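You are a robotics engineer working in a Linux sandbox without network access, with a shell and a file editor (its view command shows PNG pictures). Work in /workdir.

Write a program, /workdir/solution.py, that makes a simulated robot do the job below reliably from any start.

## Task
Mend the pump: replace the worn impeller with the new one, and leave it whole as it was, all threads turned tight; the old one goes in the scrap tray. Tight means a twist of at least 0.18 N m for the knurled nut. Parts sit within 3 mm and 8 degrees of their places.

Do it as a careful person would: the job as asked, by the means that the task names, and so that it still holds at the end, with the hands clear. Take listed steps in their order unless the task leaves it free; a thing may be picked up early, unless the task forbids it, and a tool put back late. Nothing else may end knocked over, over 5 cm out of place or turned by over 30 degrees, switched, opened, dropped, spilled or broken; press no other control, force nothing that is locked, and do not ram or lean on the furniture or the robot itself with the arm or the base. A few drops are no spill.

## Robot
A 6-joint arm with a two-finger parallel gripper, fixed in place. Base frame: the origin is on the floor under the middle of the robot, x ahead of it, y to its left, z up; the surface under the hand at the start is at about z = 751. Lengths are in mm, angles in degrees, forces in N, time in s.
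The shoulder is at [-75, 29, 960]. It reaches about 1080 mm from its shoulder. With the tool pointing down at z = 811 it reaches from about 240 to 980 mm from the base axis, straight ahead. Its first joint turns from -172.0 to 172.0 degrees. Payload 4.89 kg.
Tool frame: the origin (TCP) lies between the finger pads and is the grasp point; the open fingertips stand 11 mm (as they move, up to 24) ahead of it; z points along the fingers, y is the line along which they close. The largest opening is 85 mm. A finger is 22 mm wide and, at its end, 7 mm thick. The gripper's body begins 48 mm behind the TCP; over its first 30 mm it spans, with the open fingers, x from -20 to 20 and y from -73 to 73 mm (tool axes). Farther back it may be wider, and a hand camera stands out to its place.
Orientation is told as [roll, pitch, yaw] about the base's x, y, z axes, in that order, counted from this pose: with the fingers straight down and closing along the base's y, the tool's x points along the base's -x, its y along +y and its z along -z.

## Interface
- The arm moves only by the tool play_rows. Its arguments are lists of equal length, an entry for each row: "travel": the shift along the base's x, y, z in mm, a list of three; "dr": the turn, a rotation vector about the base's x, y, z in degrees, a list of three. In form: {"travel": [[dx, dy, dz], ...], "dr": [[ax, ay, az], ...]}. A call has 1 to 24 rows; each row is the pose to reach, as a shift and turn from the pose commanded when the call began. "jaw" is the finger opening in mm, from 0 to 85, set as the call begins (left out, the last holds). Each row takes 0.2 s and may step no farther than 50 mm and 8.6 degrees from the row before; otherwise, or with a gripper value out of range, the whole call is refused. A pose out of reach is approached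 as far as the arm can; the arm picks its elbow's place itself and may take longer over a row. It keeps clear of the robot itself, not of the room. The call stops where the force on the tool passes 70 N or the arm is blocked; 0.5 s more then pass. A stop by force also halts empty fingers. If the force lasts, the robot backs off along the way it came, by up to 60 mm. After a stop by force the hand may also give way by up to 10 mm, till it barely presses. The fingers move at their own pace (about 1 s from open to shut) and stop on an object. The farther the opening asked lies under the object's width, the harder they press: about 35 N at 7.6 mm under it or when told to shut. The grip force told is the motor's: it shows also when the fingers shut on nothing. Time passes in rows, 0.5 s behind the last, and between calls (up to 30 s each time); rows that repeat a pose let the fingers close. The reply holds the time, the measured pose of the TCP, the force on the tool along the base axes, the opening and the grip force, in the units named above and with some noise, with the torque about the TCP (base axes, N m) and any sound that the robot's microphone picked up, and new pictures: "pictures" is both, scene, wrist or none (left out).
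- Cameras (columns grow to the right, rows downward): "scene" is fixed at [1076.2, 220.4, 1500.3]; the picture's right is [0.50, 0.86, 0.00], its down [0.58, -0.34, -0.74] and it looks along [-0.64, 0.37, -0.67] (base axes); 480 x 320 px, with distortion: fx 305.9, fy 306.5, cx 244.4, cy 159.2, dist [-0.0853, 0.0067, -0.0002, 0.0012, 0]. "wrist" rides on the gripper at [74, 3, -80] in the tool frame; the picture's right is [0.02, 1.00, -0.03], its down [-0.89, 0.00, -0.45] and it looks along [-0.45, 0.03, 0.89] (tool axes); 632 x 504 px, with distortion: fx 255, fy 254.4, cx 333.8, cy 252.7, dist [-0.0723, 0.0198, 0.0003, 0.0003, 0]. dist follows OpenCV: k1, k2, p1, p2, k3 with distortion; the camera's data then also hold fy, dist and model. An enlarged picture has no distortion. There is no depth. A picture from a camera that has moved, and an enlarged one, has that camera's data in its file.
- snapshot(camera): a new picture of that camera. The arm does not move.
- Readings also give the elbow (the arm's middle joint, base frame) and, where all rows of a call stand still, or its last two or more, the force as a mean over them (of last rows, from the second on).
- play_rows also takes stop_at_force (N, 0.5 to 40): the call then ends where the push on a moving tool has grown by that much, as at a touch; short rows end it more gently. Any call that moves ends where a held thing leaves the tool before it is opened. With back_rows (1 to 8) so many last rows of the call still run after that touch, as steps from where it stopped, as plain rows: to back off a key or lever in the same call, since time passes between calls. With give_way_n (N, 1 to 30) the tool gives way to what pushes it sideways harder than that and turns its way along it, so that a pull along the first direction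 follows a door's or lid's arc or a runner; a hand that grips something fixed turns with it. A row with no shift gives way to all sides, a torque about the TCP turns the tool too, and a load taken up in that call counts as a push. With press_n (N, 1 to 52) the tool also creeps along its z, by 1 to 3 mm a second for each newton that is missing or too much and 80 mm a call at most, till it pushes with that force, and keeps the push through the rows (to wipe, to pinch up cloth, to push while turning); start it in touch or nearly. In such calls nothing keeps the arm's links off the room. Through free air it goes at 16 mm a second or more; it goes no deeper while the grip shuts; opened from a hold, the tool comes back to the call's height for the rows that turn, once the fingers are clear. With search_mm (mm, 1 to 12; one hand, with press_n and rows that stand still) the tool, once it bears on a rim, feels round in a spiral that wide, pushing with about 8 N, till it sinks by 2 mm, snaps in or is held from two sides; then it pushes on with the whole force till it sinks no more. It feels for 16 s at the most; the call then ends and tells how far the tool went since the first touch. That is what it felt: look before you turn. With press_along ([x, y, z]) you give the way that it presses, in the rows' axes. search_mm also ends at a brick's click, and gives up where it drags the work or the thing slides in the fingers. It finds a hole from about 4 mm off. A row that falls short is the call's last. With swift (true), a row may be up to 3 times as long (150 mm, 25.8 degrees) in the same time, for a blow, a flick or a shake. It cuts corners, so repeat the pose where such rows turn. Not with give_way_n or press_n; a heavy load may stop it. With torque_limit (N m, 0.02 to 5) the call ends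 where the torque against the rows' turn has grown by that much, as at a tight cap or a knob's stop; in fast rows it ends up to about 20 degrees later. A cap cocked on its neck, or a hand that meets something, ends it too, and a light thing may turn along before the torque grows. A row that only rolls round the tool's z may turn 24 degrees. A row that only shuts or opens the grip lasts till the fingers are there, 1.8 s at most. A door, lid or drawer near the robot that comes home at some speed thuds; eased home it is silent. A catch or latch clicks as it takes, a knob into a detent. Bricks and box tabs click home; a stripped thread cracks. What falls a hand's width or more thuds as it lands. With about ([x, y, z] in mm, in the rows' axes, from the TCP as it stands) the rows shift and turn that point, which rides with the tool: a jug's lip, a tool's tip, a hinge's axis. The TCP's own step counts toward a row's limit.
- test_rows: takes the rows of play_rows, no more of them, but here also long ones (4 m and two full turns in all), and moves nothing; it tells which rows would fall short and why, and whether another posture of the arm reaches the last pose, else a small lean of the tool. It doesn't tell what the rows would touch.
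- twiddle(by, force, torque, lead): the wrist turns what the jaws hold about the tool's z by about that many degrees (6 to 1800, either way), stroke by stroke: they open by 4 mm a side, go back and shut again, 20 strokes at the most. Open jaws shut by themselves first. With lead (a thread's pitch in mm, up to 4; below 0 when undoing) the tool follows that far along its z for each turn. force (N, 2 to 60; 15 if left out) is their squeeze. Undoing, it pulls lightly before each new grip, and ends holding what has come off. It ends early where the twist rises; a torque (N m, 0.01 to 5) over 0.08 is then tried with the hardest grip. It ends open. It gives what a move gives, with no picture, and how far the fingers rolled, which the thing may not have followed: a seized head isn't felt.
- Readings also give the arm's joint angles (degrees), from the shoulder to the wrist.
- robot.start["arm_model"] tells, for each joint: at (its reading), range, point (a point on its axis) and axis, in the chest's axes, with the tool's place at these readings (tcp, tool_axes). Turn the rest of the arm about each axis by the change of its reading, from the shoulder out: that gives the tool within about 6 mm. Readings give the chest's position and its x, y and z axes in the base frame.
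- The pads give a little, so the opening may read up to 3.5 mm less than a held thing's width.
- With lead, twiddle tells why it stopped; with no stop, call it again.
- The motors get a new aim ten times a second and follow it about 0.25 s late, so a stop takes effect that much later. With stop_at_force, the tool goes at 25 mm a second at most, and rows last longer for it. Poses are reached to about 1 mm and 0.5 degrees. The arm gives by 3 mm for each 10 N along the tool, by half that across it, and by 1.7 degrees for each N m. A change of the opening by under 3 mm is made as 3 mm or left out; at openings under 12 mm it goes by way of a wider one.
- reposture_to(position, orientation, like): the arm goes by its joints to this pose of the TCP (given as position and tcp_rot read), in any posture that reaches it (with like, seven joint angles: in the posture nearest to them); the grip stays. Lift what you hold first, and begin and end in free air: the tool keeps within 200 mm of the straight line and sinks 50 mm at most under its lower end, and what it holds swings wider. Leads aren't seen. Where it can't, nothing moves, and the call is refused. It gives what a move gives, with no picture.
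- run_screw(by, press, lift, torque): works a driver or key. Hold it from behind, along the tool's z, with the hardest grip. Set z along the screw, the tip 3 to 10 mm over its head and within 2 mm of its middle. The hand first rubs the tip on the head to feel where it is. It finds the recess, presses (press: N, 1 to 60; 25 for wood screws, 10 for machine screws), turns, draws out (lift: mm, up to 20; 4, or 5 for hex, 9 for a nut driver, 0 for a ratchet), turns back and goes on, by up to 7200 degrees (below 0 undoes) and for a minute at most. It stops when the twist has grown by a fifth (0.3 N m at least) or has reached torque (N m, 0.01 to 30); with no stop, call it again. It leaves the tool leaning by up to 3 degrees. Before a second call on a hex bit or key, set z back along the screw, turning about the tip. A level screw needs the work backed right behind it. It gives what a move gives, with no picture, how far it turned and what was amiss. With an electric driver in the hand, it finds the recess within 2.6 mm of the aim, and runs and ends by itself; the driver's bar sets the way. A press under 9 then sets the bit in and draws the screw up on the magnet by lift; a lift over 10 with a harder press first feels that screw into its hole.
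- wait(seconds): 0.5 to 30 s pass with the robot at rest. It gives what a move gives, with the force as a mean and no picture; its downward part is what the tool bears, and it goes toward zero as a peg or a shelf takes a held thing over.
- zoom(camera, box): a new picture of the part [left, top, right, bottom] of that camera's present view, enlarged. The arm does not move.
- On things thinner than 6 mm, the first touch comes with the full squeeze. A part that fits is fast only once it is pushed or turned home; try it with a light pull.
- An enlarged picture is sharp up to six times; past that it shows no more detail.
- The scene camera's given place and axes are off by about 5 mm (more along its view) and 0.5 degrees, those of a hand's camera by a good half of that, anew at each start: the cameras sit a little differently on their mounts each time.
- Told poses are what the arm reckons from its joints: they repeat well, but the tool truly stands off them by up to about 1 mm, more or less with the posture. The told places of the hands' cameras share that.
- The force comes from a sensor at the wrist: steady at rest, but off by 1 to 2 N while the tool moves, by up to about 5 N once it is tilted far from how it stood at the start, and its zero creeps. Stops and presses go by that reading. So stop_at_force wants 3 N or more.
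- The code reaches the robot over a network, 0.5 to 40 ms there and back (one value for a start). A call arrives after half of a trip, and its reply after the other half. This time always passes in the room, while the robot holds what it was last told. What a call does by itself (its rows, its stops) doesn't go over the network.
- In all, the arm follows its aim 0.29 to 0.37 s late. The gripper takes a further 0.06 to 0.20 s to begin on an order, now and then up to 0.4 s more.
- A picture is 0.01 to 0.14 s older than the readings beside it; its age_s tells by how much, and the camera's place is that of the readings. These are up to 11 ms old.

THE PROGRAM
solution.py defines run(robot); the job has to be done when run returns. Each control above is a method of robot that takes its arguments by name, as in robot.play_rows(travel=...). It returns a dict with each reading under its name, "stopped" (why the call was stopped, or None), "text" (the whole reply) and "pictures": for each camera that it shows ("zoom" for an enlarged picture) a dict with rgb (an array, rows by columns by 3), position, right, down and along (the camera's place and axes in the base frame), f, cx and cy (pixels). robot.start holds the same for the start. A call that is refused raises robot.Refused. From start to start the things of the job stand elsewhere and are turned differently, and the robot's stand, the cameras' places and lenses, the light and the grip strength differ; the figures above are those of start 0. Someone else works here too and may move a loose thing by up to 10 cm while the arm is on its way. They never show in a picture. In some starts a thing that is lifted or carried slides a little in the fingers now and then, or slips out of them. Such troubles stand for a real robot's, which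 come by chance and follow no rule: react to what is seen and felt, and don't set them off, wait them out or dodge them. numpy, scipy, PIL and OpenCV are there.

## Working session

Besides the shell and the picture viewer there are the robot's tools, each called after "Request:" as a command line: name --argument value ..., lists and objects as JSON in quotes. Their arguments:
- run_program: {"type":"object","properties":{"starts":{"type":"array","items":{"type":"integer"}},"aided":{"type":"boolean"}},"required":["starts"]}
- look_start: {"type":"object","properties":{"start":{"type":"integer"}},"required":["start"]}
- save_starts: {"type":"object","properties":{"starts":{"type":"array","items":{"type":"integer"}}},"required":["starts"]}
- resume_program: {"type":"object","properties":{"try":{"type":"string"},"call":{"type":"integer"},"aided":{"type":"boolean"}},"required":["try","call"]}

Start 0 reads:
t: 0.0
position: [15.0, 433.1, 1125.5]
tcp_rot: [-0.1, 0.0, -0.1]
contact_force: [0.1, 0.1, -0.3]
ft_torque: [-0.03, 0.01, -0.01]
finger_gap: 85.1
gripper_force: 0.2
joint angles: [78.1, -10.4, 0.0, 101.9, 91.4, 90.0, 78.1]
elbow: [36.9, -74.0, 1377.8]
chest position: [-0.1, -0.0, 960.0]
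chest axes: [[1.0, -0.0002, 0.0], [0.0002, 1.0, 0.0], [0.0, 0.0, 1.0]]
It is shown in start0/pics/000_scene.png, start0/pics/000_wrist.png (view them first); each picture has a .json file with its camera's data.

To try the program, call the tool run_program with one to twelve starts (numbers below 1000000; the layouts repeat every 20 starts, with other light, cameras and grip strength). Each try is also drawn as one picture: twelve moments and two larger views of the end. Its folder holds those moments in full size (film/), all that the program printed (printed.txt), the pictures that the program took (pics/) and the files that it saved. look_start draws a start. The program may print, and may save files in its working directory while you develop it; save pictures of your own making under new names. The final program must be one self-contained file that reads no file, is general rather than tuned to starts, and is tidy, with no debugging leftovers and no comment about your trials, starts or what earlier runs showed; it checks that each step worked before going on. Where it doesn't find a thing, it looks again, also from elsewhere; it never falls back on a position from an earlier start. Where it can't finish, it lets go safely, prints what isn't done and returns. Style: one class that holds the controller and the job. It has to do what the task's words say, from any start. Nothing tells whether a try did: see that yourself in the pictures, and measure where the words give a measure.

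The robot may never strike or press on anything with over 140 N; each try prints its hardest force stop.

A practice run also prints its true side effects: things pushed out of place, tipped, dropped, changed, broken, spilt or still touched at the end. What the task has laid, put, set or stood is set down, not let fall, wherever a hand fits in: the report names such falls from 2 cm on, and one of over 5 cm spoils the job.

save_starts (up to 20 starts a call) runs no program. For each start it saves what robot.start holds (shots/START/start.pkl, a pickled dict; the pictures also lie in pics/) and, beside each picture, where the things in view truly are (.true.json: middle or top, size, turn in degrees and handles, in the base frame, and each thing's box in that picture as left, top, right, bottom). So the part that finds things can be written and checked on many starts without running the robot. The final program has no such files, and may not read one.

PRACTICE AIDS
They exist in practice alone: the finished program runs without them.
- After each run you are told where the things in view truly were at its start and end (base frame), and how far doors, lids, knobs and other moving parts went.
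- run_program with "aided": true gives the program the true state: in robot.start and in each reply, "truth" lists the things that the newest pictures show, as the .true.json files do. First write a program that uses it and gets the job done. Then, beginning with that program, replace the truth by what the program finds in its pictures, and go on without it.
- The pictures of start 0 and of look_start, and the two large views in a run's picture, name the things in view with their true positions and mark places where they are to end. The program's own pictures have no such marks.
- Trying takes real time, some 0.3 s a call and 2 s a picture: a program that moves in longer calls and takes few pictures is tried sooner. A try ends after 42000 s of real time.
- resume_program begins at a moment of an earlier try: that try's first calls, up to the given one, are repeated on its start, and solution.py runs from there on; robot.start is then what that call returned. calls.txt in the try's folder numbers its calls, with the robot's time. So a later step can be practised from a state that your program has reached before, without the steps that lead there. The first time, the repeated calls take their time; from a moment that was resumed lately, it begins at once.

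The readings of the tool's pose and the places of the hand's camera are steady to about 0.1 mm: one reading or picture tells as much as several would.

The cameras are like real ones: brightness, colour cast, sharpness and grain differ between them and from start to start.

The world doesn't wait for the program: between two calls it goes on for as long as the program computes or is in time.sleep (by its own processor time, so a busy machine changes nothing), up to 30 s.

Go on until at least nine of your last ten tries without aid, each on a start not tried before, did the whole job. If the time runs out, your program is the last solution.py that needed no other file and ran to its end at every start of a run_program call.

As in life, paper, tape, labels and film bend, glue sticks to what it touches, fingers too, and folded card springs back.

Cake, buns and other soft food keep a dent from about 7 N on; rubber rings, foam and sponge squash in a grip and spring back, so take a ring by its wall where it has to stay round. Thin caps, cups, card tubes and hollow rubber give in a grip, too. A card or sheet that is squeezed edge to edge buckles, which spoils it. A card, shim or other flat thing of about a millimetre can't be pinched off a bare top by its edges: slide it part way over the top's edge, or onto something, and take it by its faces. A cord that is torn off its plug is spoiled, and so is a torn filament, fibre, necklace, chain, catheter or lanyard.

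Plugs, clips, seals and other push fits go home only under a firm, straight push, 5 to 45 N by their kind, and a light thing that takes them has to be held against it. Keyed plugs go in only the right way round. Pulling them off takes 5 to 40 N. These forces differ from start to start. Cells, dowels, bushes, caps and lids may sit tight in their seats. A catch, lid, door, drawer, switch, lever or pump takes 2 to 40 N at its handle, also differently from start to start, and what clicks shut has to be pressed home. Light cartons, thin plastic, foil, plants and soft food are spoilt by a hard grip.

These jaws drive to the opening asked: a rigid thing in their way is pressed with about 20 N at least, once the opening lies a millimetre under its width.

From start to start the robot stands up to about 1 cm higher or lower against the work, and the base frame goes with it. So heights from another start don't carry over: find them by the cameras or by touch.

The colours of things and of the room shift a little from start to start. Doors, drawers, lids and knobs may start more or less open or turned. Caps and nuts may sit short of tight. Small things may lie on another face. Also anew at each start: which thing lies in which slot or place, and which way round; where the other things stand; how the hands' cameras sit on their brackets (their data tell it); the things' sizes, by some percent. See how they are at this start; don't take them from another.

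```bash
cd /workdir; ls -laR . | head -50; cat start0/pics/*.json; nproc; python3 -c "import cv2, scipy, numpy; print(cv2.__version__, scipy.__version__, numpy.__version__)"; pip list 2>/dev/null | head -80
```

```text
.:
total 16
drwxr-xr-x  4 agent agent 4096 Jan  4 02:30 .
drwxr-xr-x 22 root  root  4096 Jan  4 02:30 ..
drwxr-xr-x  2 agent agent 4096 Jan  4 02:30 pics
drwxr-xr-x  3 agent agent 4096 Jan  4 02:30 start0

./pics:
total 8
drwxr-xr-x 2 agent agent 4096 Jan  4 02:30 .
drwxr-xr-x 4 agent agent 4096 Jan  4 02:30 ..

./start0:
total 12
drwxr-xr-x 3 agent agent 4096 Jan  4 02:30 .
drwxr-xr-x 4 agent agent 4096 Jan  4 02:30 ..
drwxr-xr-x 2 agent agent 4096 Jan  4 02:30 pics

./start0/pics:
total 660
drwxr-xr-x 2 agent agent   4096 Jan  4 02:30 .
drwxr-xr-x 3 agent agent   4096 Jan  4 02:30 ..
-rw-r--r-- 1 agent agent    274 Jan  1  1970 000_scene.json
-rw-r--r-- 1 agent agent 236936 Jan  1  1970 000_scene.png
-rw-r--r-- 1 agent agent    273 Jan  1  1970 000_wrist.json
-rw-r--r-- 1 agent agent 417860 Jan  1  1970 000_wrist.png
{"position": [1076.2, 220.4, 1500.3], "right": [0.502, 0.8649, 0.0], "down": [0.5778, -0.3354, -0.7441], "along": [-0.6435, 0.3735, -0.6681], "f": 305.9, "cx": 244.4, "cy": 159.2, "fy": 306.5, "dist": [-0.0853, 0.0067, -0.0002, 0.0012, 0], "model": "radial", "age_s": 0.033}{"position": [-59.3, 437.1, 1206.0], "right": [-0.016, 0.9995, 0.0254], "down": [0.8926, 0.0029, 0.4509], "along": [0.4506, 0.0299, -0.8922], "f": 255.0, "cx": 333.8, "cy": 252.7, "fy": 254.4, "dist": [-0.0723, 0.0198, 0.0003, 0.0003, 0], "model": "radial", "age_s": 0.034}2
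4.12.0 1.16.1 2.3.5
```

View /workdir/start0/pics/000_scene.png

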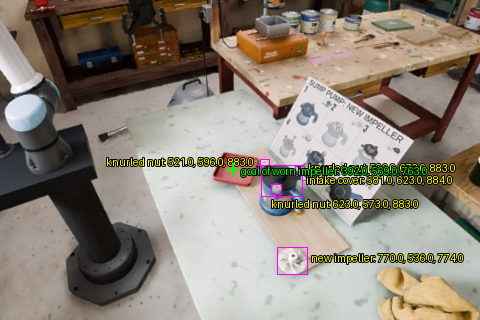

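View /workdir/start0/pics/000_wrist.png

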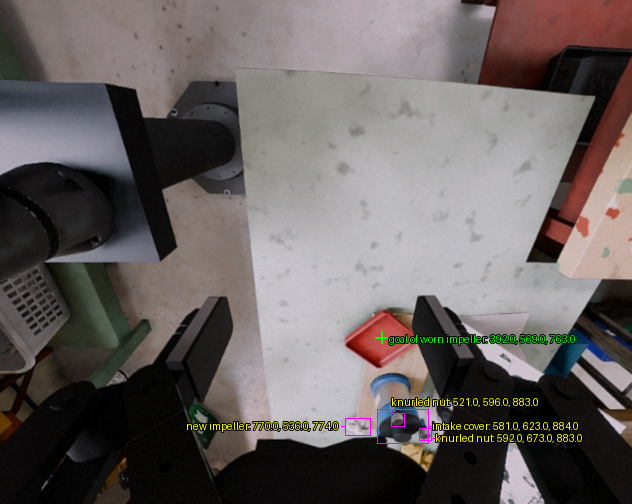

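Request:
save_starts --starts '[0,1,2,3,4,5,6,7,8,9,10,11,12,13,14,15,16,17,18,19]'

```text
shots/0: start.pkl, pics/000_scene.true.json, pics/000_wrist.true.json
shots/1: start.pkl, pics/000_scene.true.json, pics/000_wrist.true.json
shots/2: start.pkl, pics/000_scene.true.json, pics/000_wrist.true.json
shots/3: start.pkl, pics/000_scene.true.json, pics/000_wrist.true.json
shots/4: start.pkl, pics/000_scene.true.json, pics/000_wrist.true.json
shots/5: start.pkl, pics/000_scene.true.json, pics/000_wrist.true.json
shots/6: start.pkl, pics/000_scene.true.json, pics/000_wrist.true.json
shots/7: start.pkl, pics/000_scene.true.json, pics/000_wrist.true.json
shots/8: start.pkl, pics/000_scene.true.json, pics/000_wrist.true.json
shots/9: start.pkl, pics/000_scene.true.json, pics/000_wrist.true.json
shots/10: start.pkl, pics/000_scene.true.json, pics/000_wrist.true.json
shots/11: start.pkl, pics/000_scene.true.json, pics/000_wrist.true.json
shots/12: start.pkl, pics/000_scene.true.json, pics/000_wrist.true.json
shots/13: start.pkl, pics/000_scene.true.json, pics/000_wrist.true.json
shots/14: start.pkl, pics/000_scene.true.json, pics/000_wrist.true.json
shots/15: start.pkl, pics/000_scene.true.json, pics/000_wrist.true.json
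shots/16: start.pkl, pics/000_scene.true.json, pics/000_wrist.true.json
shots/17: start.pkl, pics/000_scene.true.json, pics/000_wrist.true.json
shots/18: start.pkl, pics/000_scene.true.json, pics/000_wrist.true.json
shots/19: start.pkl, pics/000_scene.true.json, pics/000_wrist.true.json
```

```bash
cd /workdir; ls -R shots | head -30; cat shots/0/pics/*.true.json; python3 -c "
import pickle
d=pickle.load(open('shots/0/start.pkl','rb'))
for k,v in d.items():
    if k!='pictures': print(k,v)
for k,v in d['pictures'].items():
    print(k,{a:(b if a!='rgb' else b.shape) for a,b in v.items()})
"
```

```text
shots:
0
1
10
11
12
13
14
15
16
17
18
19
2
3
4
5
6
7
8
9

shots/0:
pics
start.pkl

shots/0/pics:
000_scene.json
000_scene.png
000_scene.true.json
{"time_s": 0.0, "things": [{"name": "new impeller", "centre": [770.0, 536.0, 774.0], "size": [76.0, 76.0, 29.0], "yaw": 128.0, "tilt": 0, "foot_top_z": [760.0, 788.0], "box": [277, 247, 307, 274]}, {"name": "intake cover", "centre": [581.0, 623.0, 884.0], "size": [126.0, 123.0, 29.0], "yaw": -13.0, "tilt": 0, "foot_top_z": [869.0, 898.0], "box": [261, 165, 302, 196]}, {"name": "knurled nut", "centre": [592.0, 673.0, 883.0], "size": [26.0, 26.0, 16.0], "yaw": 173.0, "tilt": 0, "foot_top_z": [875.0, 891.0], "box": [295, 166, 304, 175]}, {"name": "knurled nut", "centre": [521.0, 596.0, 883.0], "size": [26.0, 26.0, 16.0], "yaw": 60.0, "tilt": 0, "foot_top_z": [875.0, 892.0], "box": [260, 159, 269, 168]}, {"name": "knurled nut", "centre": [623.0, 573.0, 883.0], "size": [26.0, 26.0, 16.0], "yaw": -31.0, "tilt": 0, "foot_top_z": [875.0, 891.0], "box": [271, 184, 281, 194]}, {"name": "scrap", "top": [392.0, 569.0, 763.0], "size": [128.0, 128.0], "yaw": 46.0}]}{"time_s": 0.0, "things": [{"name": "new impeller", "centre": [770.0, 536.0,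 774.0], "size": [76.0, 76.0, 29.0], "yaw": 128.0, "tilt": 0, "foot_top_z": [760.0, 788.0], "box": [345, 418, 370, 435]}, {"name": "intake cover", "centre": [581.0, 623.0, 884.0], "size": [126.0, 123.0, 29.0], "yaw": -13.0, "tilt": 0, "foot_top_z": [869.0, 898.0], "box": [377, 409, 428, 443]}, {"name": "knurled nut", "centre": [592.0, 673.0, 883.0], "size": [26.0, 26.0, 16.0], "yaw": 173.0, "tilt": 0, "foot_top_z": [875.0, 891.0], "box": [419, 428, 431, 440]}, {"name": "knurled nut", "centre": [521.0, 596.0, 883.0], "size": [26.0, 26.0, 16.0], "yaw": 60.0, "tilt": 0, "foot_top_z": [875.0, 892.0], "box": [391, 413, 404, 426]}, {"name": "knurled nut", "centre": [623.0, 573.0, 883.0], "size": [26.0, 26.0, 16.0], "yaw": -31.0, "tilt": 0, "foot_top_z": [875.0, 891.0]}, {"name": "scrap", "top": [392.0, 569.0, 763.0], "size": [128.0, 128.0], "yaw": 46.0}]}stopped None
text t: 0.0
position: [15.0, 433.1, 1125.5]
tcp_rot: [-0.1, 0.0, -0.1]
contact_force: [0.1, 0.1, -0.3]
ft_torque: [-0.03, 0.01, -0.01]
finger_gap: 85.1
gripper_force: 0.2
joint angles: [78.1, -10.4, 0.0, 101.9, 91.4, 90.0, 78.1]
elbow: [36.9, -74.0, 1377.8]
chest position: [-0.1, -0.0, 960.0]
chest axes: [[1.0, -0.0002, 0.0], [0.0002, 1.0, 0.0], [0.0, 0.0, 1.0]]
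t 0.0
position [15.0, 433.1, 1125.5]
tcp_rot [-0.1, 0.0, -0.1]
contact_force [0.1, 0.1, -0.3]
ft_torque [-0.03, 0.01, -0.01]
finger_gap 85.1
gripper_force 0.2
joint angles [78.1, -10.4, 0.0, 101.9, 91.4, 90.0, 78.1]
elbow [36.9, -74.0, 1377.8]
chest position [-0.1, -0.0, 960.0]
chest axes [[1.0, -0.0002, 0.0], [0.0002, 1.0, 0.0], [0.0, 0.0, 1.0]]
arm_model {'at': [78.05, -10.44, 0.0, 101.91, 91.39, 90.03, 78.11], 'range': [[-170.0, 170.0], [-95.0, 112.0], [0.0, 0.0], [2.0, 164.0], [-66.0, 273.0], [-170.0, 170.0], [-175.0, 175.0]], 'point': [[60.0, 0.0, 0.0], [-75.0, 28.6, 0.0], [-75.0, 28.6, 0.0], [37.2, -73.9, 418.0], [118.3, 309.5, 407.9], [-5.9, 335.8, 407.9], [14.8, 433.5, 307.8]], 'axis': [[0.0, 0.0, 1.0], [-0.9783, 0.2071, 0.0], [0.0, 0.0, 0.0], [-0.9783, 0.2071, 0.0], [0.9783, -0.2071, 0.0], [-0.2071, -0.9783, 0.0014], [0.0003, -0.0015, -1.0]], 'slides': [False, False, False, False, False, False, False], 'tcp': [14.9, 433.3, 165.7], 'tool_axes': [[-1.0, 0.001, -0.0003], [0.001, 1.0, -0.0015], [0.0003, -0.0015, -1.0]]}
scene {'position': array([1076.2,  220.4, 1500.3]), 'right': array([0.502 , 0.8649, 0.    ]), 'down': array([ 0.5778, -0.3354, -0.7441]), 'along': array([-0.6435,  0.3735, -0.6681]), 'f': 305.9, 'cx': 244.4, 'cy': 159.2, 'fy': 306.5, 'dist': array([-0.0853,  0.0067, -0.0002,  0.0012,  0.    ]), 'model': 'radial', 'age_s': 0.033, 'rgb': (320, 480, 3)}
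wrist {'position': array([ -59.3,  437.1, 1206. ]), 'right': array([-0.016 ,  0.9995,  0.0254]), 'down': array([0.8926, 0.0029, 0.4509]), 'along': array([ 0.4506,  0.0299, -0.8922]), 'f': 255.0, 'cx': 333.8, 'cy': 252.7, 'fy': 254.4, 'dist': array([-0.0723,  0.0198,  0.0003,  0.0003,  0.    ]), 'model': 'radial', 'age_s': 0.034, 'rgb': (504, 632, 3)}
```

```bash
cd /workdir; python3 -c "
import pickle,json,numpy as np
from PIL import Image
ims=[];ws=[]
for s in range(20):
    d=pickle.load(open(f'shots/{s}/start.pkl','rb'))
    print('---',s,d['position'],d['tcp_rot'],d['joint angles'],d['chest position'],'cam',d['pictures']['scene']['position'],d['pictures']['scene']['along'],d['pictures']['scene']['f'],d['pictures']['wrist']['f'], d['pictures']['wrist']['position']-d['position'])
    for t in json.load(open(f'shots/{s}/pics/000_scene.true.json'))['things']:
        print('   ',{k:v for k,v in t.items() if k!='box'})
    ims.append(d['pictures']['scene']['rgb']);ws.append(d['pictures']['wrist']['rgb'])
Image.fromarray(np.vstack([np.hstack(ims[i*4:i*4+4]) for i in range(5)])).save('pics/all_scene.png')
Image.fromarray(np.vstack([np.hstack(ws[i*4:i*4+4]) for i in range(5)])).resize((1896,1890)).save('pics/all_wrist.png')
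"
```

```text
--- 0 [15.0, 433.1, 1125.5] [-0.1, 0.0, -0.1] [78.1, -10.4, 0.0, 101.9, 91.4, 90.0, 78.1] [-0.1, -0.0, 960.0] cam [1076.2  220.4 1500.3] [-0.6435  0.3735 -0.6681] 305.9 255.0 [-74.3   4.   80.5]
    {'name': 'new impeller', 'centre': [770.0, 536.0, 774.0], 'size': [76.0, 76.0, 29.0], 'yaw': 128.0, 'tilt': 0, 'foot_top_z': [760.0, 788.0]}
    {'name': 'intake cover', 'centre': [581.0, 623.0, 884.0], 'size': [126.0, 123.0, 29.0], 'yaw': -13.0, 'tilt': 0, 'foot_top_z': [869.0, 898.0]}
    {'name': 'knurled nut', 'centre': [592.0, 673.0, 883.0], 'size': [26.0, 26.0, 16.0], 'yaw': 173.0, 'tilt': 0, 'foot_top_z': [875.0, 891.0]}
    {'name': 'knurled nut', 'centre': [521.0, 596.0, 883.0], 'size': [26.0, 26.0, 16.0], 'yaw': 60.0, 'tilt': 0, 'foot_top_z': [875.0, 892.0]}
    {'name': 'knurled nut', 'centre': [623.0, 573.0, 883.0], 'size': [26.0, 26.0, 16.0], 'yaw': -31.0, 'tilt': 0, 'foot_top_z': [875.0, 891.0]}
    {'name': 'scrap', 'top': [392.0, 569.0, 763.0], 'size': [128.0, 128.0], 'yaw': 46.0}
--- 1 [83.2, 554.2, 1133.0] [0.0, 0.0, 0.0] [73.6, 6.2, 0.0, 84.9, 91.1, 90.0, 73.6] [-0.1, -0.0, 960.0] cam [ 929.2 -116.  1424.4] [-0.5086  0.6504 -0.5642] 349.8 237.9 [-76.5  -5.7  82.6]
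    {'name': 'new impeller', 'centre': [744.0, 427.0, 777.0], 'size': [81.0, 81.0, 30.0], 'yaw': -81.0, 'tilt': 0, 'foot_top_z': [761.0, 792.0]}
    {'name': 'intake cover', 'centre': [532.0, 511.0, 893.0], 'size': [134.0, 130.0, 30.0], 'yaw': -14.0, 'tilt': 0, 'foot_top_z': [878.0, 908.0]}
    {'name': 'knurled nut', 'centre': [545.0, 563.0, 893.0], 'size': [27.0, 27.0, 17.0], 'yaw': 119.0, 'tilt': 0, 'foot_top_z': [884.0, 901.0]}
    {'name': 'knurled nut', 'centre': [469.0, 484.0, 893.0], 'size': [27.0, 27.0, 17.0], 'yaw': -166.0, 'tilt': 0, 'foot_top_z': [884.0, 902.0]}
    {'name': 'knurled nut', 'centre': [576.0, 457.0, 891.0], 'size': [27.0, 27.0, 17.0], 'yaw': -14.0, 'tilt': 0, 'foot_top_z': [883.0, 900.0]}
    {'name': 'scrap', 'top': [365.0, 520.0, 765.0], 'size': [117.0, 117.0], 'yaw': -27.0}
--- 2 [-55.0, 502.3, 1151.8] [0.0, 0.0, 0.1] [87.8, 0.7, 0.0, 88.0, 88.7, 90.0, 87.8] [0.1, -0.1, 960.2] cam [1002.9  165.5 1972.4] [-0.5059  0.3153 -0.8029] 396.1 271.6 [-78.4   2.   80.2]
    {'name': 'new impeller', 'centre': [679.0, 607.0, 777.0], 'size': [78.0, 78.0, 29.0], 'yaw': 13.0, 'tilt': 0, 'foot_top_z': [763.0, 792.0]}
    {'name': 'intake cover', 'centre': [452.0, 597.0, 889.0], 'size': [128.0, 125.0, 29.0], 'yaw': 18.0, 'tilt': 0, 'foot_top_z': [875.0, 904.0]}
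    {'name': 'knurled nut', 'centre': [436.0, 646.0, 888.0], 'size': [26.0, 26.0, 17.0], 'yaw': 18.0, 'tilt': 0, 'foot_top_z': [879.0, 896.0]}
    {'name': 'knurled nut', 'centre': [414.0, 542.0, 889.0], 'size': [26.0, 26.0, 17.0], 'yaw': -69.0, 'tilt': 0, 'foot_top_z': [881.0, 898.0]}
    {'name': 'knurled nut', 'centre': [515.0, 575.0, 888.0], 'size': [26.0, 26.0, 17.0], 'yaw': 18.0, 'tilt': 0, 'foot_top_z': [879.0, 896.0]}
    {'name': 'scrap', 'top': [291.0, 572.0, 767.0], 'size': [127.0, 127.0], 'yaw': 162.0}
--- 3 [58.5, 436.1, 1192.4] [0.0, 0.0, 0.0] [72.3, -9.9, 0.0, 91.7, 81.8, 90.0, 72.3] [0.0, -0.1, 960.0] cam [1302.3   93.3 1649.2] [-0.7202  0.4001 -0.5668] 404.0 252.5 [-79.2   1.9  83. ]
    {'name': 'new impeller', 'centre': [688.0, 646.0, 781.0], 'size': [86.0, 86.0, 32.0], 'yaw': 90.0, 'tilt': 0, 'foot_top_z': [765.0, 798.0]}
    {'name': 'intake cover', 'centre': [501.0, 636.0, 905.0], 'size': [142.0, 139.0, 32.0], 'yaw': 16.0, 'tilt': 0, 'foot_top_z': [889.0, 921.0]}
    {'name': 'knurled nut', 'centre': [485.0, 691.0, 905.0], 'size': [29.0, 29.0, 18.0], 'yaw': 119.0, 'tilt': 0, 'foot_top_z': [896.0, 914.0]}
    {'name': 'knurled nut', 'centre': [457.0, 576.0, 905.0], 'size': [29.0, 29.0, 18.0], 'yaw': 127.0, 'tilt': 0, 'foot_top_z': [896.0, 914.0]}
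    {'name': 'knurled nut', 'centre': [570.0, 610.0, 905.0], 'size': [29.0, 29.0, 18.0], 'yaw': 151.0, 'tilt': 0, 'foot_top_z': [896.0, 914.0]}
    {'name': 'scrap', 'top': [346.0, 625.0, 769.0], 'size': [126.0, 126.0], 'yaw': 3.0}
--- 4 [584.9, -149.6, 1142.3] [0.0, 0.0, 0.0] [-30.1, 5.0, 0.0, 84.9, 89.9, 90.0, -30.1] [0.1, 0.1, 960.0] cam [  291.1 -1044.3  1394.3] [ 0.3693  0.755  -0.5418] 342.1 282.2 [-80.9   0.5  85. ]
    {'name': 'new impeller', 'centre': [612.0, -611.0, 781.0], 'size': [81.0, 81.0, 30.0], 'yaw': 178.0, 'tilt': 0, 'foot_top_z': [766.0, 796.0]}
    {'name': 'intake cover', 'centre': [643.0, -367.0, 897.0], 'size': [134.0, 130.0, 30.0], 'yaw': -84.0, 'tilt': 0, 'foot_top_z': [882.0, 912.0]}
    {'name': 'knurled nut', 'centre': [696.0, -361.0, 896.0], 'size': [27.0, 27.0, 17.0], 'yaw': -84.0, 'tilt': 0, 'foot_top_z': [887.0, 904.0]}
    {'name': 'knurled nut', 'centre': [595.0, -317.0, 897.0], 'size': [27.0, 27.0, 17.0], 'yaw': -129.0, 'tilt': 0, 'foot_top_z': [888.0, 905.0]}
    {'name': 'knurled nut', 'centre': [607.0, -427.0, 896.0], 'size': [27.0, 27.0, 17.0], 'yaw': -84.0, 'tilt': 0, 'foot_top_z': [887.0, 904.0]}
    {'name': 'scrap', 'top': [634.0, -203.0, 770.0], 'size': [113.0, 113.0], 'yaw': -123.0}
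    {'name': 'scrap tray', 'centre': [634.0, -203.0, 777.0], 'size': [119.0, 119.0, 22.0], 'yaw': -123.0, 'tilt': 0, 'foot_top_z': [766.0, 788.0]}
    {'name': 'spare sump pump', 'centre': [643.0, -388.0, 835.0], 'size': [174.0, 133.0, 138.0], 'yaw': -84.0, 'tilt': 0, 'foot_top_z': [766.0, 903.0]}
    {'name': 'pump work board', 'centre': [650.0, -360.0, 761.0], 'size': [530.0, 194.0, 9.0], 'yaw': -84.0, 'tilt': 0, 'foot_top_z': [757.0, 766.0]}
--- 5 [144.7, 451.8, 1179.7] [0.0, 0.0, 0.0] [62.4, -6.8, 0.0, 91.0, 84.2, 90.0, 62.5] [0.0, -0.1, 959.9] cam [ 940.6   93.2 1486.1] [-0.5579  0.5117 -0.6534] 325.0 249.2 [-78.8   4.2  85.2]
    {'name': 'new impeller', 'centre': [703.0, 520.0, 769.0], 'size': [80.0, 80.0, 30.0], 'yaw': -146.0, 'tilt': 0, 'foot_top_z': [754.0, 784.0]}
    {'name': 'intake cover', 'centre': [456.0, 602.0, 885.0], 'size': [133.0, 129.0, 30.0], 'yaw': -5.0, 'tilt': 0, 'foot_top_z': [870.0, 900.0]}
    {'name': 'knurled nut', 'centre': [461.0, 655.0, 883.0], 'size': [27.0, 27.0, 17.0], 'yaw': -5.0, 'tilt': 0, 'foot_top_z': [875.0, 892.0]}
    {'name': 'knurled nut', 'centre': [398.0, 565.0, 884.0], 'size': [27.0, 27.0, 17.0], 'yaw': -163.0, 'tilt': 0, 'foot_top_z': [875.0, 893.0]}
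    {'name': 'knurled nut', 'centre': [507.0, 555.0, 884.0], 'size': [27.0, 27.0, 17.0], 'yaw': -50.0, 'tilt': 0, 'foot_top_z': [876.0, 893.0]}
    {'name': 'scrap', 'top': [292.0, 586.0, 758.0], 'size': [117.0, 117.0], 'yaw': 171.0}
--- 6 [463.6, 363.2, 1142.6] [0.0, 0.0, 0.0] [27.7, 4.6, 0.0, 85.2, 89.8, 90.0, 27.7] [-0.0, 0.1, 960.1] cam [ 313.1 -894.1 1788.2] [ 0.2169  0.6669 -0.7129] 404.0 244.4 [-76.    2.9  81.9]
    {'name': 'new impeller', 'centre': [656.0, -292.0, 777.0], 'size': [84.0, 84.0, 31.0], 'yaw': -40.0, 'tilt': 0, 'foot_top_z': [761.0, 792.0]}
    {'name': 'intake cover', 'centre': [620.0, -60.0, 897.0], 'size': [138.0, 135.0, 31.0], 'yaw': -94.0, 'tilt': 0, 'foot_top_z': [881.0, 913.0]}
    {'name': 'knurled nut', 'centre': [676.0, -64.0, 896.0], 'size': [28.0, 28.0, 18.0], 'yaw': -94.0, 'tilt': 0, 'foot_top_z': [887.0, 904.0]}
    {'name': 'knurled nut', 'centre': [581.0, 0.0, 897.0], 'size': [28.0, 28.0, 18.0], 'yaw': -97.0, 'tilt': 0, 'foot_top_z': [888.0, 906.0]}
    {'name': 'knurled nut', 'centre': [572.0, -114.0, 896.0], 'size': [28.0, 28.0, 18.0], 'yaw': -94.0, 'tilt': 0, 'foot_top_z': [887.0, 904.0]}
    {'name': 'scrap', 'top': [588.0, 94.0, 765.0], 'size': [117.0, 117.0], 'yaw': -161.0}
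--- 7 [275.3, 449.2, 1150.1] [0.1, 0.0, -0.2] [48.8, -1.7, 0.0, 90.6, 89.0, 89.9, 48.9] [-0.0, 0.0, 960.1] cam [ 811.   252.9 1644.6] [-0.4672  0.3618 -0.8067] 401.6 247.0 [-75.1   3.8  79.9]
    {'name': 'new impeller', 'centre': [643.0, 658.0, 778.0], 'size': [87.0, 87.0, 32.0], 'yaw': -105.0, 'tilt': 0, 'foot_top_z': [762.0, 794.0]}
    {'name': 'intake cover', 'centre': [405.0, 660.0, 902.0], 'size': [143.0, 139.0, 32.0], 'yaw': 10.0, 'tilt': 0, 'foot_top_z': [886.0, 918.0]}
    {'name': 'knurled nut', 'centre': [395.0, 716.0, 902.0], 'size': [29.0, 29.0, 18.0], 'yaw': 140.0, 'tilt': 0, 'foot_top_z': [893.0, 911.0]}
    {'name': 'knurled nut', 'centre': [355.0, 605.0, 901.0], 'size': [29.0, 29.0, 18.0], 'yaw': 10.0, 'tilt': 0, 'foot_top_z': [891.0, 910.0]}
    {'name': 'knurled nut', 'centre': [471.0, 626.0, 901.0], 'size': [29.0, 29.0, 18.0], 'yaw': -75.0, 'tilt': 0, 'foot_top_z': [892.0, 911.0]}
    {'name': 'scrap', 'top': [229.0, 634.0, 766.0], 'size': [120.0, 120.0], 'yaw': 93.0}
    {'name': 'spare sump pump', 'centre': [427.0, 661.0, 835.0], 'size': [186.0, 143.0, 147.0], 'yaw': 10.0, 'tilt': 0, 'foot_top_z': [762.0, 909.0]}
    {'name': 'scrap tray', 'centre': [229.0, 634.0, 773.0], 'size': [127.0, 127.0, 22.0], 'yaw': 93.0, 'tilt': 0, 'foot_top_z': [762.0, 784.0]}
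--- 8 [471.4, 302.6, 1193.7] [0.0, 0.0, 0.0] [21.1, 0.5, 0.0, 82.0, 82.6, 90.0, 21.1] [0.1, 0.1, 960.0] cam [1148.7  153.9 1455.7] [-0.6627  0.4236 -0.6175] 339.1 286.0 [-75.5  -4.6  81.5]
    {'name': 'new impeller', 'centre': [798.0, 503.0, 776.0], 'size': [83.0, 83.0, 31.0], 'yaw': 174.0, 'tilt': 0, 'foot_top_z': [760.0, 791.0]}
    {'name': 'intake cover', 'centre': [584.0, 588.0, 895.0], 'size': [138.0, 134.0, 31.0], 'yaw': -11.0, 'tilt': 0, 'foot_top_z': [880.0, 911.0]}
    {'name': 'knurled nut', 'centre': [595.0, 642.0, 895.0], 'size': [28.0, 28.0, 18.0], 'yaw': 124.0, 'tilt': 0, 'foot_top_z': [886.0, 904.0]}
    {'name': 'knurled nut', 'centre': [520.0, 556.0, 896.0], 'size': [28.0, 28.0, 18.0], 'yaw': 3.0, 'tilt': 0, 'foot_top_z': [887.0, 905.0]}
    {'name': 'knurled nut', 'centre': [632.0, 535.0, 894.0], 'size': [28.0, 28.0, 18.0], 'yaw': -11.0, 'tilt': 0, 'foot_top_z': [885.0, 903.0]}
    {'name': 'scrap', 'top': [430.0, 575.0, 764.0], 'size': [123.0, 123.0], 'yaw': -94.0}
--- 9 [311.9, -465.5, 1162.6] [-0.1, 0.0, 0.0] [-76.2, 2.8, 0.0, 84.3, 87.1, 90.0, -76.2] [-0.2, 0.1, 960.0] cam [ -322.8 -1080.1  1478.5] [ 0.5855  0.474  -0.6576] 314.4 315.6 [-84.9  -2.4  85.1]
    {'name': 'new impeller', 'centre': [52.0, -861.0, 771.0], 'size': [82.0, 82.0, 31.0], 'yaw': -4.0, 'tilt': 0, 'foot_top_z': [755.0, 786.0]}
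    {'name': 'intake cover', 'centre': [217.0, -728.0, 889.0], 'size': [135.0, 132.0, 31.0], 'yaw': -128.0, 'tilt': 0, 'foot_top_z': [873.0, 904.0]}
    {'name': 'knurled nut', 'centre': [259.0, -761.0, 889.0], 'size': [28.0, 28.0, 17.0], 'yaw': 170.0, 'tilt': 0, 'foot_top_z': [880.0, 898.0]}
    {'name': 'knurled nut', 'centre': [217.0, -657.0, 887.0], 'size': [28.0, 28.0, 17.0], 'yaw': -128.0, 'tilt': 0, 'foot_top_z': [878.0, 896.0]}
    {'name': 'knurled nut', 'centre': [148.0, -746.0, 887.0], 'size': [28.0, 28.0, 17.0], 'yaw': -128.0, 'tilt': 0, 'foot_top_z': [878.0, 896.0]}
    {'name': 'scrap', 'top': [325.0, -567.0, 759.0], 'size': [114.0, 114.0], 'yaw': -33.0}
    {'name': 'scrap tray', 'centre': [325.0, -567.0, 766.0], 'size': [119.0, 119.0, 21.0], 'yaw': -33.0, 'tilt': 0, 'foot_top_z': [755.0, 777.0]}
--- 10 [558.7, 145.4, 1100.6] [0.0, 0.0, 0.0] [1.3, 1.6, 0.0, 94.5, 96.1, 90.0, 1.3] [-0.1, 0.0, 960.1] cam [-125.   204.  1613.8] [ 0.6269  0.2635 -0.7332] 412.2 258.4 [-78.9   6.   85.6]
    {'name': 'new impeller', 'centre': [608.0, 580.0, 777.0], 'size': [85.0, 85.0, 32.0], 'yaw': -80.0, 'tilt': 0, 'foot_top_z': [761.0, 793.0]}
    {'name': 'intake cover', 'centre': [377.0, 647.0, 900.0], 'size': [141.0, 137.0, 32.0], 'yaw': -2.0, 'tilt': 0, 'foot_top_z': [884.0, 916.0]}
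    {'name': 'knurled nut', 'centre': [379.0, 703.0, 898.0], 'size': [29.0, 29.0, 18.0], 'yaw': -2.0, 'tilt': 0, 'foot_top_z': [889.0, 907.0]}
    {'name': 'knurled nut', 'centre': [317.0, 605.0, 898.0], 'size': [29.0, 29.0, 18.0], 'yaw': -2.0, 'tilt': 0, 'foot_top_z': [889.0, 907.0]}
    {'name': 'knurled nut', 'centre': [433.0, 600.0, 899.0], 'size': [29.0, 29.0, 18.0], 'yaw': 69.0, 'tilt': 0, 'foot_top_z': [890.0, 908.0]}
    {'name': 'scrap', 'top': [221.0, 600.0, 765.0], 'size': [122.0, 122.0], 'yaw': -77.0}
--- 11 [360.1, 459.2, 1044.9] [0.0, 0.0, 0.0] [42.7, 7.0, 0.0, 97.0, 104.0, 90.0, 42.7] [-0.1, 0.1, 960.0] cam [1026.7  451.7 1391.1] [-0.791   0.0807 -0.6065] 350.3 279.2 [-81.1   1.4  86.6]
    {'name': 'new impeller', 'centre': [578.0, 620.0, 764.0], 'size': [75.0, 75.0, 28.0], 'yaw': -1.0, 'tilt': 0, 'foot_top_z': [750.0, 778.0]}
    {'name': 'intake cover', 'centre': [358.0, 594.0, 872.0], 'size': [124.0, 121.0, 28.0], 'yaw': 25.0, 'tilt': 0, 'foot_top_z': [858.0, 886.0]}
    {'name': 'knurled nut', 'centre': [337.0, 639.0, 872.0], 'size': [25.0, 25.0, 16.0], 'yaw': -108.0, 'tilt': 0, 'foot_top_z': [864.0, 880.0]}
    {'name': 'knurled nut', 'centre': [328.0, 537.0, 871.0], 'size': [25.0, 25.0, 16.0], 'yaw': 25.0, 'tilt': 0, 'foot_top_z': [863.0, 879.0]}
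    {'name': 'knurled nut', 'centre': [421.0, 580.0, 871.0], 'size': [25.0, 25.0, 16.0], 'yaw': 3.0, 'tilt': 0, 'foot_top_z': [863.0, 879.0]}
    {'name': 'scrap', 'top': [208.0, 514.0, 754.0], 'size': [126.0, 126.0], 'yaw': -167.0}
    {'name': 'spare sump pump', 'centre': [376.0, 600.0, 814.0], 'size': [162.0, 124.0, 128.0], 'yaw': 25.0, 'tilt': 0, 'foot_top_z': [750.0, 878.0]}
    {'name': 'scrap tray', 'centre': [208.0, 514.0, 762.0], 'size': [132.0, 132.0, 24.0], 'yaw': -167.0, 'tilt': 0, 'foot_top_z': [750.0, 774.0]}
    {'name': 'pump work board', 'centre': [376.0, 600.0, 745.0], 'size': [530.0, 184.0, 9.0], 'yaw': 6.0, 'tilt': 0, 'foot_top_z': [741.0, 750.0]}
    {'name': 'sump pump leaflet', 'centre': [276.0, 823.0, 874.0], 'size': [420.0, 193.0, 265.0], 'yaw': 14.0, 'tilt': 0, 'foot_top_z': [741.0, 1006.0]}
--- 12 [438.9, 181.8, 1167.9] [0.1, -0.1, -0.2] [7.0, -12.6, 0.0, 97.5, 85.0, 89.9, 7.2] [0.1, -0.2, 960.0] cam [1323.3  109.1 1778.9] [-0.6668  0.2968 -0.6836] 400.0 301.9 [-79.4   0.2  80.5]
    {'name': 'new impeller', 'centre': [730.0, 565.0, 779.0], 'size': [78.0, 78.0, 29.0], 'yaw': -3.0, 'tilt': 0, 'foot_top_z': [765.0, 794.0]}
    {'name': 'intake cover', 'centre': [486.0, 630.0, 891.0], 'size': [129.0, 125.0, 29.0], 'yaw': 17.0, 'tilt': 0, 'foot_top_z': [877.0, 906.0]}
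    {'name': 'knurled nut', 'centre': [471.0, 680.0, 890.0], 'size': [26.0, 26.0, 17.0], 'yaw': 17.0, 'tilt': 0, 'foot_top_z': [882.0, 898.0]}
    {'name': 'knurled nut', 'centre': [446.0, 576.0, 890.0], 'size': [26.0, 26.0, 17.0], 'yaw': 17.0, 'tilt': 0, 'foot_top_z': [882.0, 898.0]}
    {'name': 'knurled nut', 'centre': [548.0, 607.0, 891.0], 'size': [26.0, 26.0, 17.0], 'yaw': -10.0, 'tilt': 0, 'foot_top_z': [883.0, 899.0]}
    {'name': 'scrap', 'top': [344.0, 591.0, 769.0], 'size': [113.0, 113.0], 'yaw': -63.0}
--- 13 [205.4, 538.9, 1093.3] [0.0, 0.0, -0.1] [61.0, 7.1, 0.0, 89.7, 96.8, 90.0, 61.1] [-0.0, 0.0, 960.2] cam [ 973.8  345.3 1571.2] [-0.5877  0.2799 -0.7591] 372.5 255.2 [-83.7   5.7  83.1]
    {'name': 'new impeller', 'centre': [708.0, 723.0, 775.0], 'size': [84.0, 84.0, 31.0], 'yaw': -123.0, 'tilt': 0, 'foot_top_z': [760.0, 791.0]}
    {'name': 'intake cover', 'centre': [468.0, 671.0, 896.0], 'size': [138.0, 135.0, 31.0], 'yaw': 20.0, 'tilt': 0, 'foot_top_z': [880.0, 911.0]}
    {'name': 'knurled nut', 'centre': [449.0, 723.0, 894.0], 'size': [28.0, 28.0, 18.0], 'yaw': 20.0, 'tilt': 0, 'foot_top_z': [885.0, 903.0]}
    {'name': 'knurled nut', 'centre': [429.0, 610.0, 894.0], 'size': [28.0, 28.0, 18.0], 'yaw': 20.0, 'tilt': 0, 'foot_top_z': [885.0, 903.0]}
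    {'name': 'knurled nut', 'centre': [536.0, 649.0, 894.0], 'size': [28.0, 28.0, 18.0], 'yaw': 20.0, 'tilt': 0, 'foot_top_z': [885.0, 903.0]}
    {'name': 'scrap', 'top': [326.0, 649.0, 764.0], 'size': [120.0, 120.0], 'yaw': -74.0}
    {'name': 'scrap tray', 'centre': [326.0, 649.0, 771.0], 'size': [126.0, 126.0, 22.0], 'yaw': -74.0, 'tilt': 0, 'foot_top_z': [760.0, 782.0]}
    {'name': 'spare sump pump', 'centre': [489.0, 676.0, 831.0], 'size': [180.0, 138.0, 143.0], 'yaw': 20.0, 'tilt': 0, 'foot_top_z': [760.0, 902.0]}
--- 14 [360.4, 364.8, 1079.0] [0.0, 0.1, 0.0] [34.0, -4.5, 0.0, 103.7, 99.1, 90.0, 34.0] [0.2, 0.1, 959.9] cam [-127.5  243.7 1410.2] [ 0.7486  0.3021 -0.5902] 389.5 247.5 [-77.2  -1.5  83.4]
    {'name': 'new impeller', 'centre': [658.0, 572.0, 781.0], 'size': [76.0, 76.0, 28.0], 'yaw': -81.0, 'tilt': 0, 'foot_top_z': [767.0, 795.0]}
    {'name': 'intake cover', 'centre': [472.0, 563.0, 890.0], 'size': [125.0, 122.0, 28.0], 'yaw': 1.0, 'tilt': 0, 'foot_top_z': [875.0, 904.0]}
    {'name': 'knurled nut', 'centre': [471.0, 613.0, 888.0], 'size': [26.0, 26.0, 16.0], 'yaw': 1.0, 'tilt': 0, 'foot_top_z': [880.0, 896.0]}
    {'name': 'knurled nut', 'centre': [421.0, 522.0, 889.0], 'size': [26.0, 26.0, 16.0], 'yaw': 114.0, 'tilt': 0, 'foot_top_z': [881.0, 897.0]}
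    {'name': 'knurled nut', 'centre': [525.0, 525.0, 890.0], 'size': [26.0, 26.0, 16.0], 'yaw': -146.0, 'tilt': 0, 'foot_top_z': [882.0, 898.0]}
    {'name': 'scrap', 'top': [312.0, 557.0, 770.0], 'size': [119.0, 119.0], 'yaw': 10.0}
    {'name': 'spare sump pump', 'centre': [491.0, 561.0, 831.0], 'size': [163.0, 125.0, 129.0], 'yaw': 1.0, 'tilt': 0, 'foot_top_z': [767.0, 895.0]}
    {'name': 'scrap tray', 'centre': [312.0, 557.0, 777.0], 'size': [125.0, 125.0, 21.0], 'yaw': 10.0, 'tilt': 0, 'foot_top_z': [767.0, 788.0]}
    {'name': 'pump work board', 'centre': [488.0, 571.0, 762.0], 'size': [488.0, 190.0, 9.0], 'yaw': 3.0, 'tilt': 0, 'foot_top_z': [758.0, 767.0]}
--- 15 [283.4, 352.5, 1144.9] [0.0, 0.0, 0.0] [38.9, -13.1, 0.0, 101.2, 88.1, 90.0, 38.9] [-0.0, -0.1, 960.2] cam [ -98.9  416.6 1458. ] [ 0.8001  0.0057 -0.5998] 345.1 297.5 [-82.8   2.8  86.5]
    {'name': 'new impeller', 'centre': [799.0, 457.0, 780.0], 'size': [84.0, 84.0, 32.0], 'yaw': 82.0, 'tilt': 0, 'foot_top_z': [764.0, 796.0]}
    {'name': 'intake cover', 'centre': [594.0, 505.0, 901.0], 'size': [139.0, 135.0, 32.0], 'yaw': 6.0, 'tilt': 0, 'foot_top_z': [885.0, 917.0]}
    {'name': 'knurled nut', 'centre': [588.0, 560.0, 901.0], 'size': [28.0, 28.0, 18.0], 'yaw': -85.0, 'tilt': 0, 'foot_top_z': [892.0, 910.0]}
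    {'name': 'knurled nut', 'centre': [541.0, 456.0, 899.0], 'size': [28.0, 28.0, 18.0], 'yaw': 6.0, 'tilt': 0, 'foot_top_z': [890.0, 908.0]}
    {'name': 'knurled nut', 'centre': [655.0, 467.0, 899.0], 'size': [28.0, 28.0, 18.0], 'yaw': 6.0, 'tilt': 0, 'foot_top_z': [890.0, 908.0]}
    {'name': 'scrap', 'top': [441.0, 529.0, 769.0], 'size': [118.0, 118.0], 'yaw': -113.0}
    {'name': 'scrap tray', 'centre': [441.0, 529.0, 776.0], 'size': [124.0, 124.0, 23.0], 'yaw': -113.0, 'tilt': 0, 'foot_top_z': [764.0, 787.0]}
--- 16 [489.5, -403.7, 1133.1] [0.0, 0.0, 0.0] [-56.4, 11.1, 0.0, 79.1, 90.2, 90.0, -56.4] [-0.1, 0.0, 960.0] cam [ 187.   491.5 1834.1] [ 0.3476 -0.5563 -0.7547] 420.5 264.7 [-82.2  -1.   85.1]
    {'name': 'new impeller', 'centre': [596.0, -397.0, 768.0], 'size': [81.0, 81.0, 30.0], 'yaw': -92.0, 'tilt': 0, 'foot_top_z': [753.0, 783.0]}
    {'name': 'intake cover', 'centre': [614.0, -160.0, 884.0], 'size': [133.0, 130.0, 30.0], 'yaw': -77.0, 'tilt': 0, 'foot_top_z': [869.0, 899.0]}
    {'name': 'knurled nut', 'centre': [666.0, -148.0, 883.0], 'size': [27.0, 27.0, 17.0], 'yaw': -77.0, 'tilt': 0, 'foot_top_z': [874.0, 891.0]}
    {'name': 'knurled nut', 'centre': [561.0, -115.0, 884.0], 'size': [27.0, 27.0, 17.0], 'yaw': 30.0, 'tilt': 0, 'foot_top_z': [875.0, 892.0]}
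    {'name': 'knurled nut', 'centre': [586.0, -223.0, 883.0], 'size': [27.0, 27.0, 17.0], 'yaw': 51.0, 'tilt': 0, 'foot_top_z': [874.0, 891.0]}
    {'name': 'scrap', 'top': [604.0, -7.0, 757.0], 'size': [121.0, 121.0], 'yaw': -167.0}
    {'name': 'spare sump pump', 'centre': [617.0, -180.0, 822.0], 'size': [174.0, 133.0, 137.0], 'yaw': -77.0, 'tilt': 0, 'foot_top_z': [753.0, 890.0]}
--- 17 [95.9, 569.5, 1109.6] [0.1, 0.0, 0.0] [72.8, 8.6, 0.0, 85.6, 94.2, 90.0, 72.8] [0.0, 0.2, 959.9] cam [1061.6   15.  1545.3] [-0.5111  0.5392 -0.6694] 331.2 306.1 [-75.2   1.5  82. ]
    {'name': 'new impeller', 'centre': [889.0, 500.0, 777.0], 'size': [77.0, 77.0, 29.0], 'yaw': -21.0, 'tilt': 0, 'foot_top_z': [763.0, 791.0]}
    {'name': 'intake cover', 'centre': [649.0, 545.0, 887.0], 'size': [126.0, 123.0, 29.0], 'yaw': -18.0, 'tilt': 0, 'foot_top_z': [873.0, 901.0]}
    {'name': 'knurled nut', 'centre': [665.0, 593.0, 886.0], 'size': [26.0, 26.0, 16.0], 'yaw': 128.0, 'tilt': 0, 'foot_top_z': [878.0, 894.0]}
    {'name': 'knurled nut', 'centre': [587.0, 523.0, 886.0], 'size': [26.0, 26.0, 16.0], 'yaw': -18.0, 'tilt': 0, 'foot_top_z': [877.0, 894.0]}
    {'name': 'knurled nut', 'centre': [686.0, 491.0, 887.0], 'size': [26.0, 26.0, 16.0], 'yaw': 158.0, 'tilt': 0, 'foot_top_z': [879.0, 895.0]}
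    {'name': 'scrap', 'top': [476.0, 536.0, 767.0], 'size': [128.0, 128.0], 'yaw': 6.0}
--- 18 [312.8, 331.7, 1118.7] [0.0, 0.0, 0.0] [34.0, -13.2, 0.0, 105.1, 91.9, 90.0, 34.0] [-0.1, 0.1, 960.1] cam [1101.8  465.5 1411.3] [-0.7849  0.1368 -0.6043] 339.7 248.8 [-82.2   3.   81.8]
    {'name': 'new impeller', 'centre': [651.0, 634.0, 776.0], 'size': [75.0, 75.0, 28.0], 'yaw': 33.0, 'tilt': 0, 'foot_top_z': [762.0, 790.0]}
    {'name': 'intake cover', 'centre': [408.0, 648.0, 885.0], 'size': [124.0, 121.0, 28.0], 'yaw': -8.0, 'tilt': 0, 'foot_top_z': [870.0, 899.0]}
    {'name': 'knurled nut', 'centre': [415.0, 697.0, 883.0], 'size': [25.0, 25.0, 16.0], 'yaw': -8.0, 'tilt': 0, 'foot_top_z': [875.0, 891.0]}
    {'name': 'knurled nut', 'centre': [352.0, 616.0, 883.0], 'size': [25.0, 25.0, 16.0], 'yaw': -8.0, 'tilt': 0, 'foot_top_z': [875.0, 891.0]}
    {'name': 'knurled nut', 'centre': [454.0, 601.0, 884.0], 'size': [25.0, 25.0, 16.0], 'yaw': -38.0, 'tilt': 0, 'foot_top_z': [876.0, 892.0]}
    {'name': 'scrap', 'top': [260.0, 631.0, 766.0], 'size': [115.0, 115.0], 'yaw': -86.0}
    {'name': 'spare sump pump', 'centre': [427.0, 643.0, 826.0], 'size': [162.0, 124.0, 128.0], 'yaw': -8.0, 'tilt': 0, 'foot_top_z': [762.0, 890.0]}
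--- 19 [559.5, 217.2, 1093.8] [0.0, 0.0, 0.0] [9.3, 5.2, 0.0, 91.7, 97.0, 90.0, 9.2] [-0.0, -0.1, 960.3] cam [  95.6  507.9 1509.6] [ 0.7011 -0.2593 -0.6642] 392.7 259.8 [-79.4  -5.1  85.2]
    {'name': 'new impeller', 'centre': [836.0, 215.0, 773.0], 'size': [82.0, 82.0, 31.0], 'yaw': -123.0, 'tilt': 0, 'foot_top_z': [757.0, 788.0]}
    {'name': 'intake cover', 'centre': [722.0, 354.0, 891.0], 'size': [136.0, 132.0, 31.0], 'yaw': -32.0, 'tilt': 0, 'foot_top_z': [876.0, 906.0]}
    {'name': 'knurled nut', 'centre': [751.0, 400.0, 890.0], 'size': [28.0, 28.0, 17.0], 'yaw': 137.0, 'tilt': 0, 'foot_top_z': [881.0, 899.0]}
    {'name': 'knurled nut', 'centre': [652.0, 348.0, 891.0], 'size': [28.0, 28.0, 17.0], 'yaw': 59.0, 'tilt': 0, 'foot_top_z': [882.0, 899.0]}
    {'name': 'knurled nut', 'centre': [746.0, 288.0, 889.0], 'size': [28.0, 28.0, 17.0], 'yaw': -32.0, 'tilt': 0, 'foot_top_z': [881.0, 898.0]}
    {'name': 'scrap', 'top': [599.0, 474.0, 761.0], 'size': [118.0, 118.0], 'yaw': 44.0}
    {'name': 'spare sump pump', 'centre': [739.0, 341.0, 827.0], 'size': [177.0, 136.0, 140.0], 'yaw': -32.0, 'tilt': 0, 'foot_top_z': [757.0, 897.0]}
    {'name': 'pump work board', 'centre': [744.0, 350.0, 753.0], 'size': [530.0, 187.0, 9.0], 'yaw': -44.0, 'tilt': 0, 'foot_top_z': [749.0, 757.0]}
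    {'name': 'scrap tray', 'centre': [599.0, 474.0, 768.0], 'size': [124.0, 124.0, 20.0], 'yaw': 44.0, 'tilt': 0, 'foot_top_z': [757.0, 778.0]}
```

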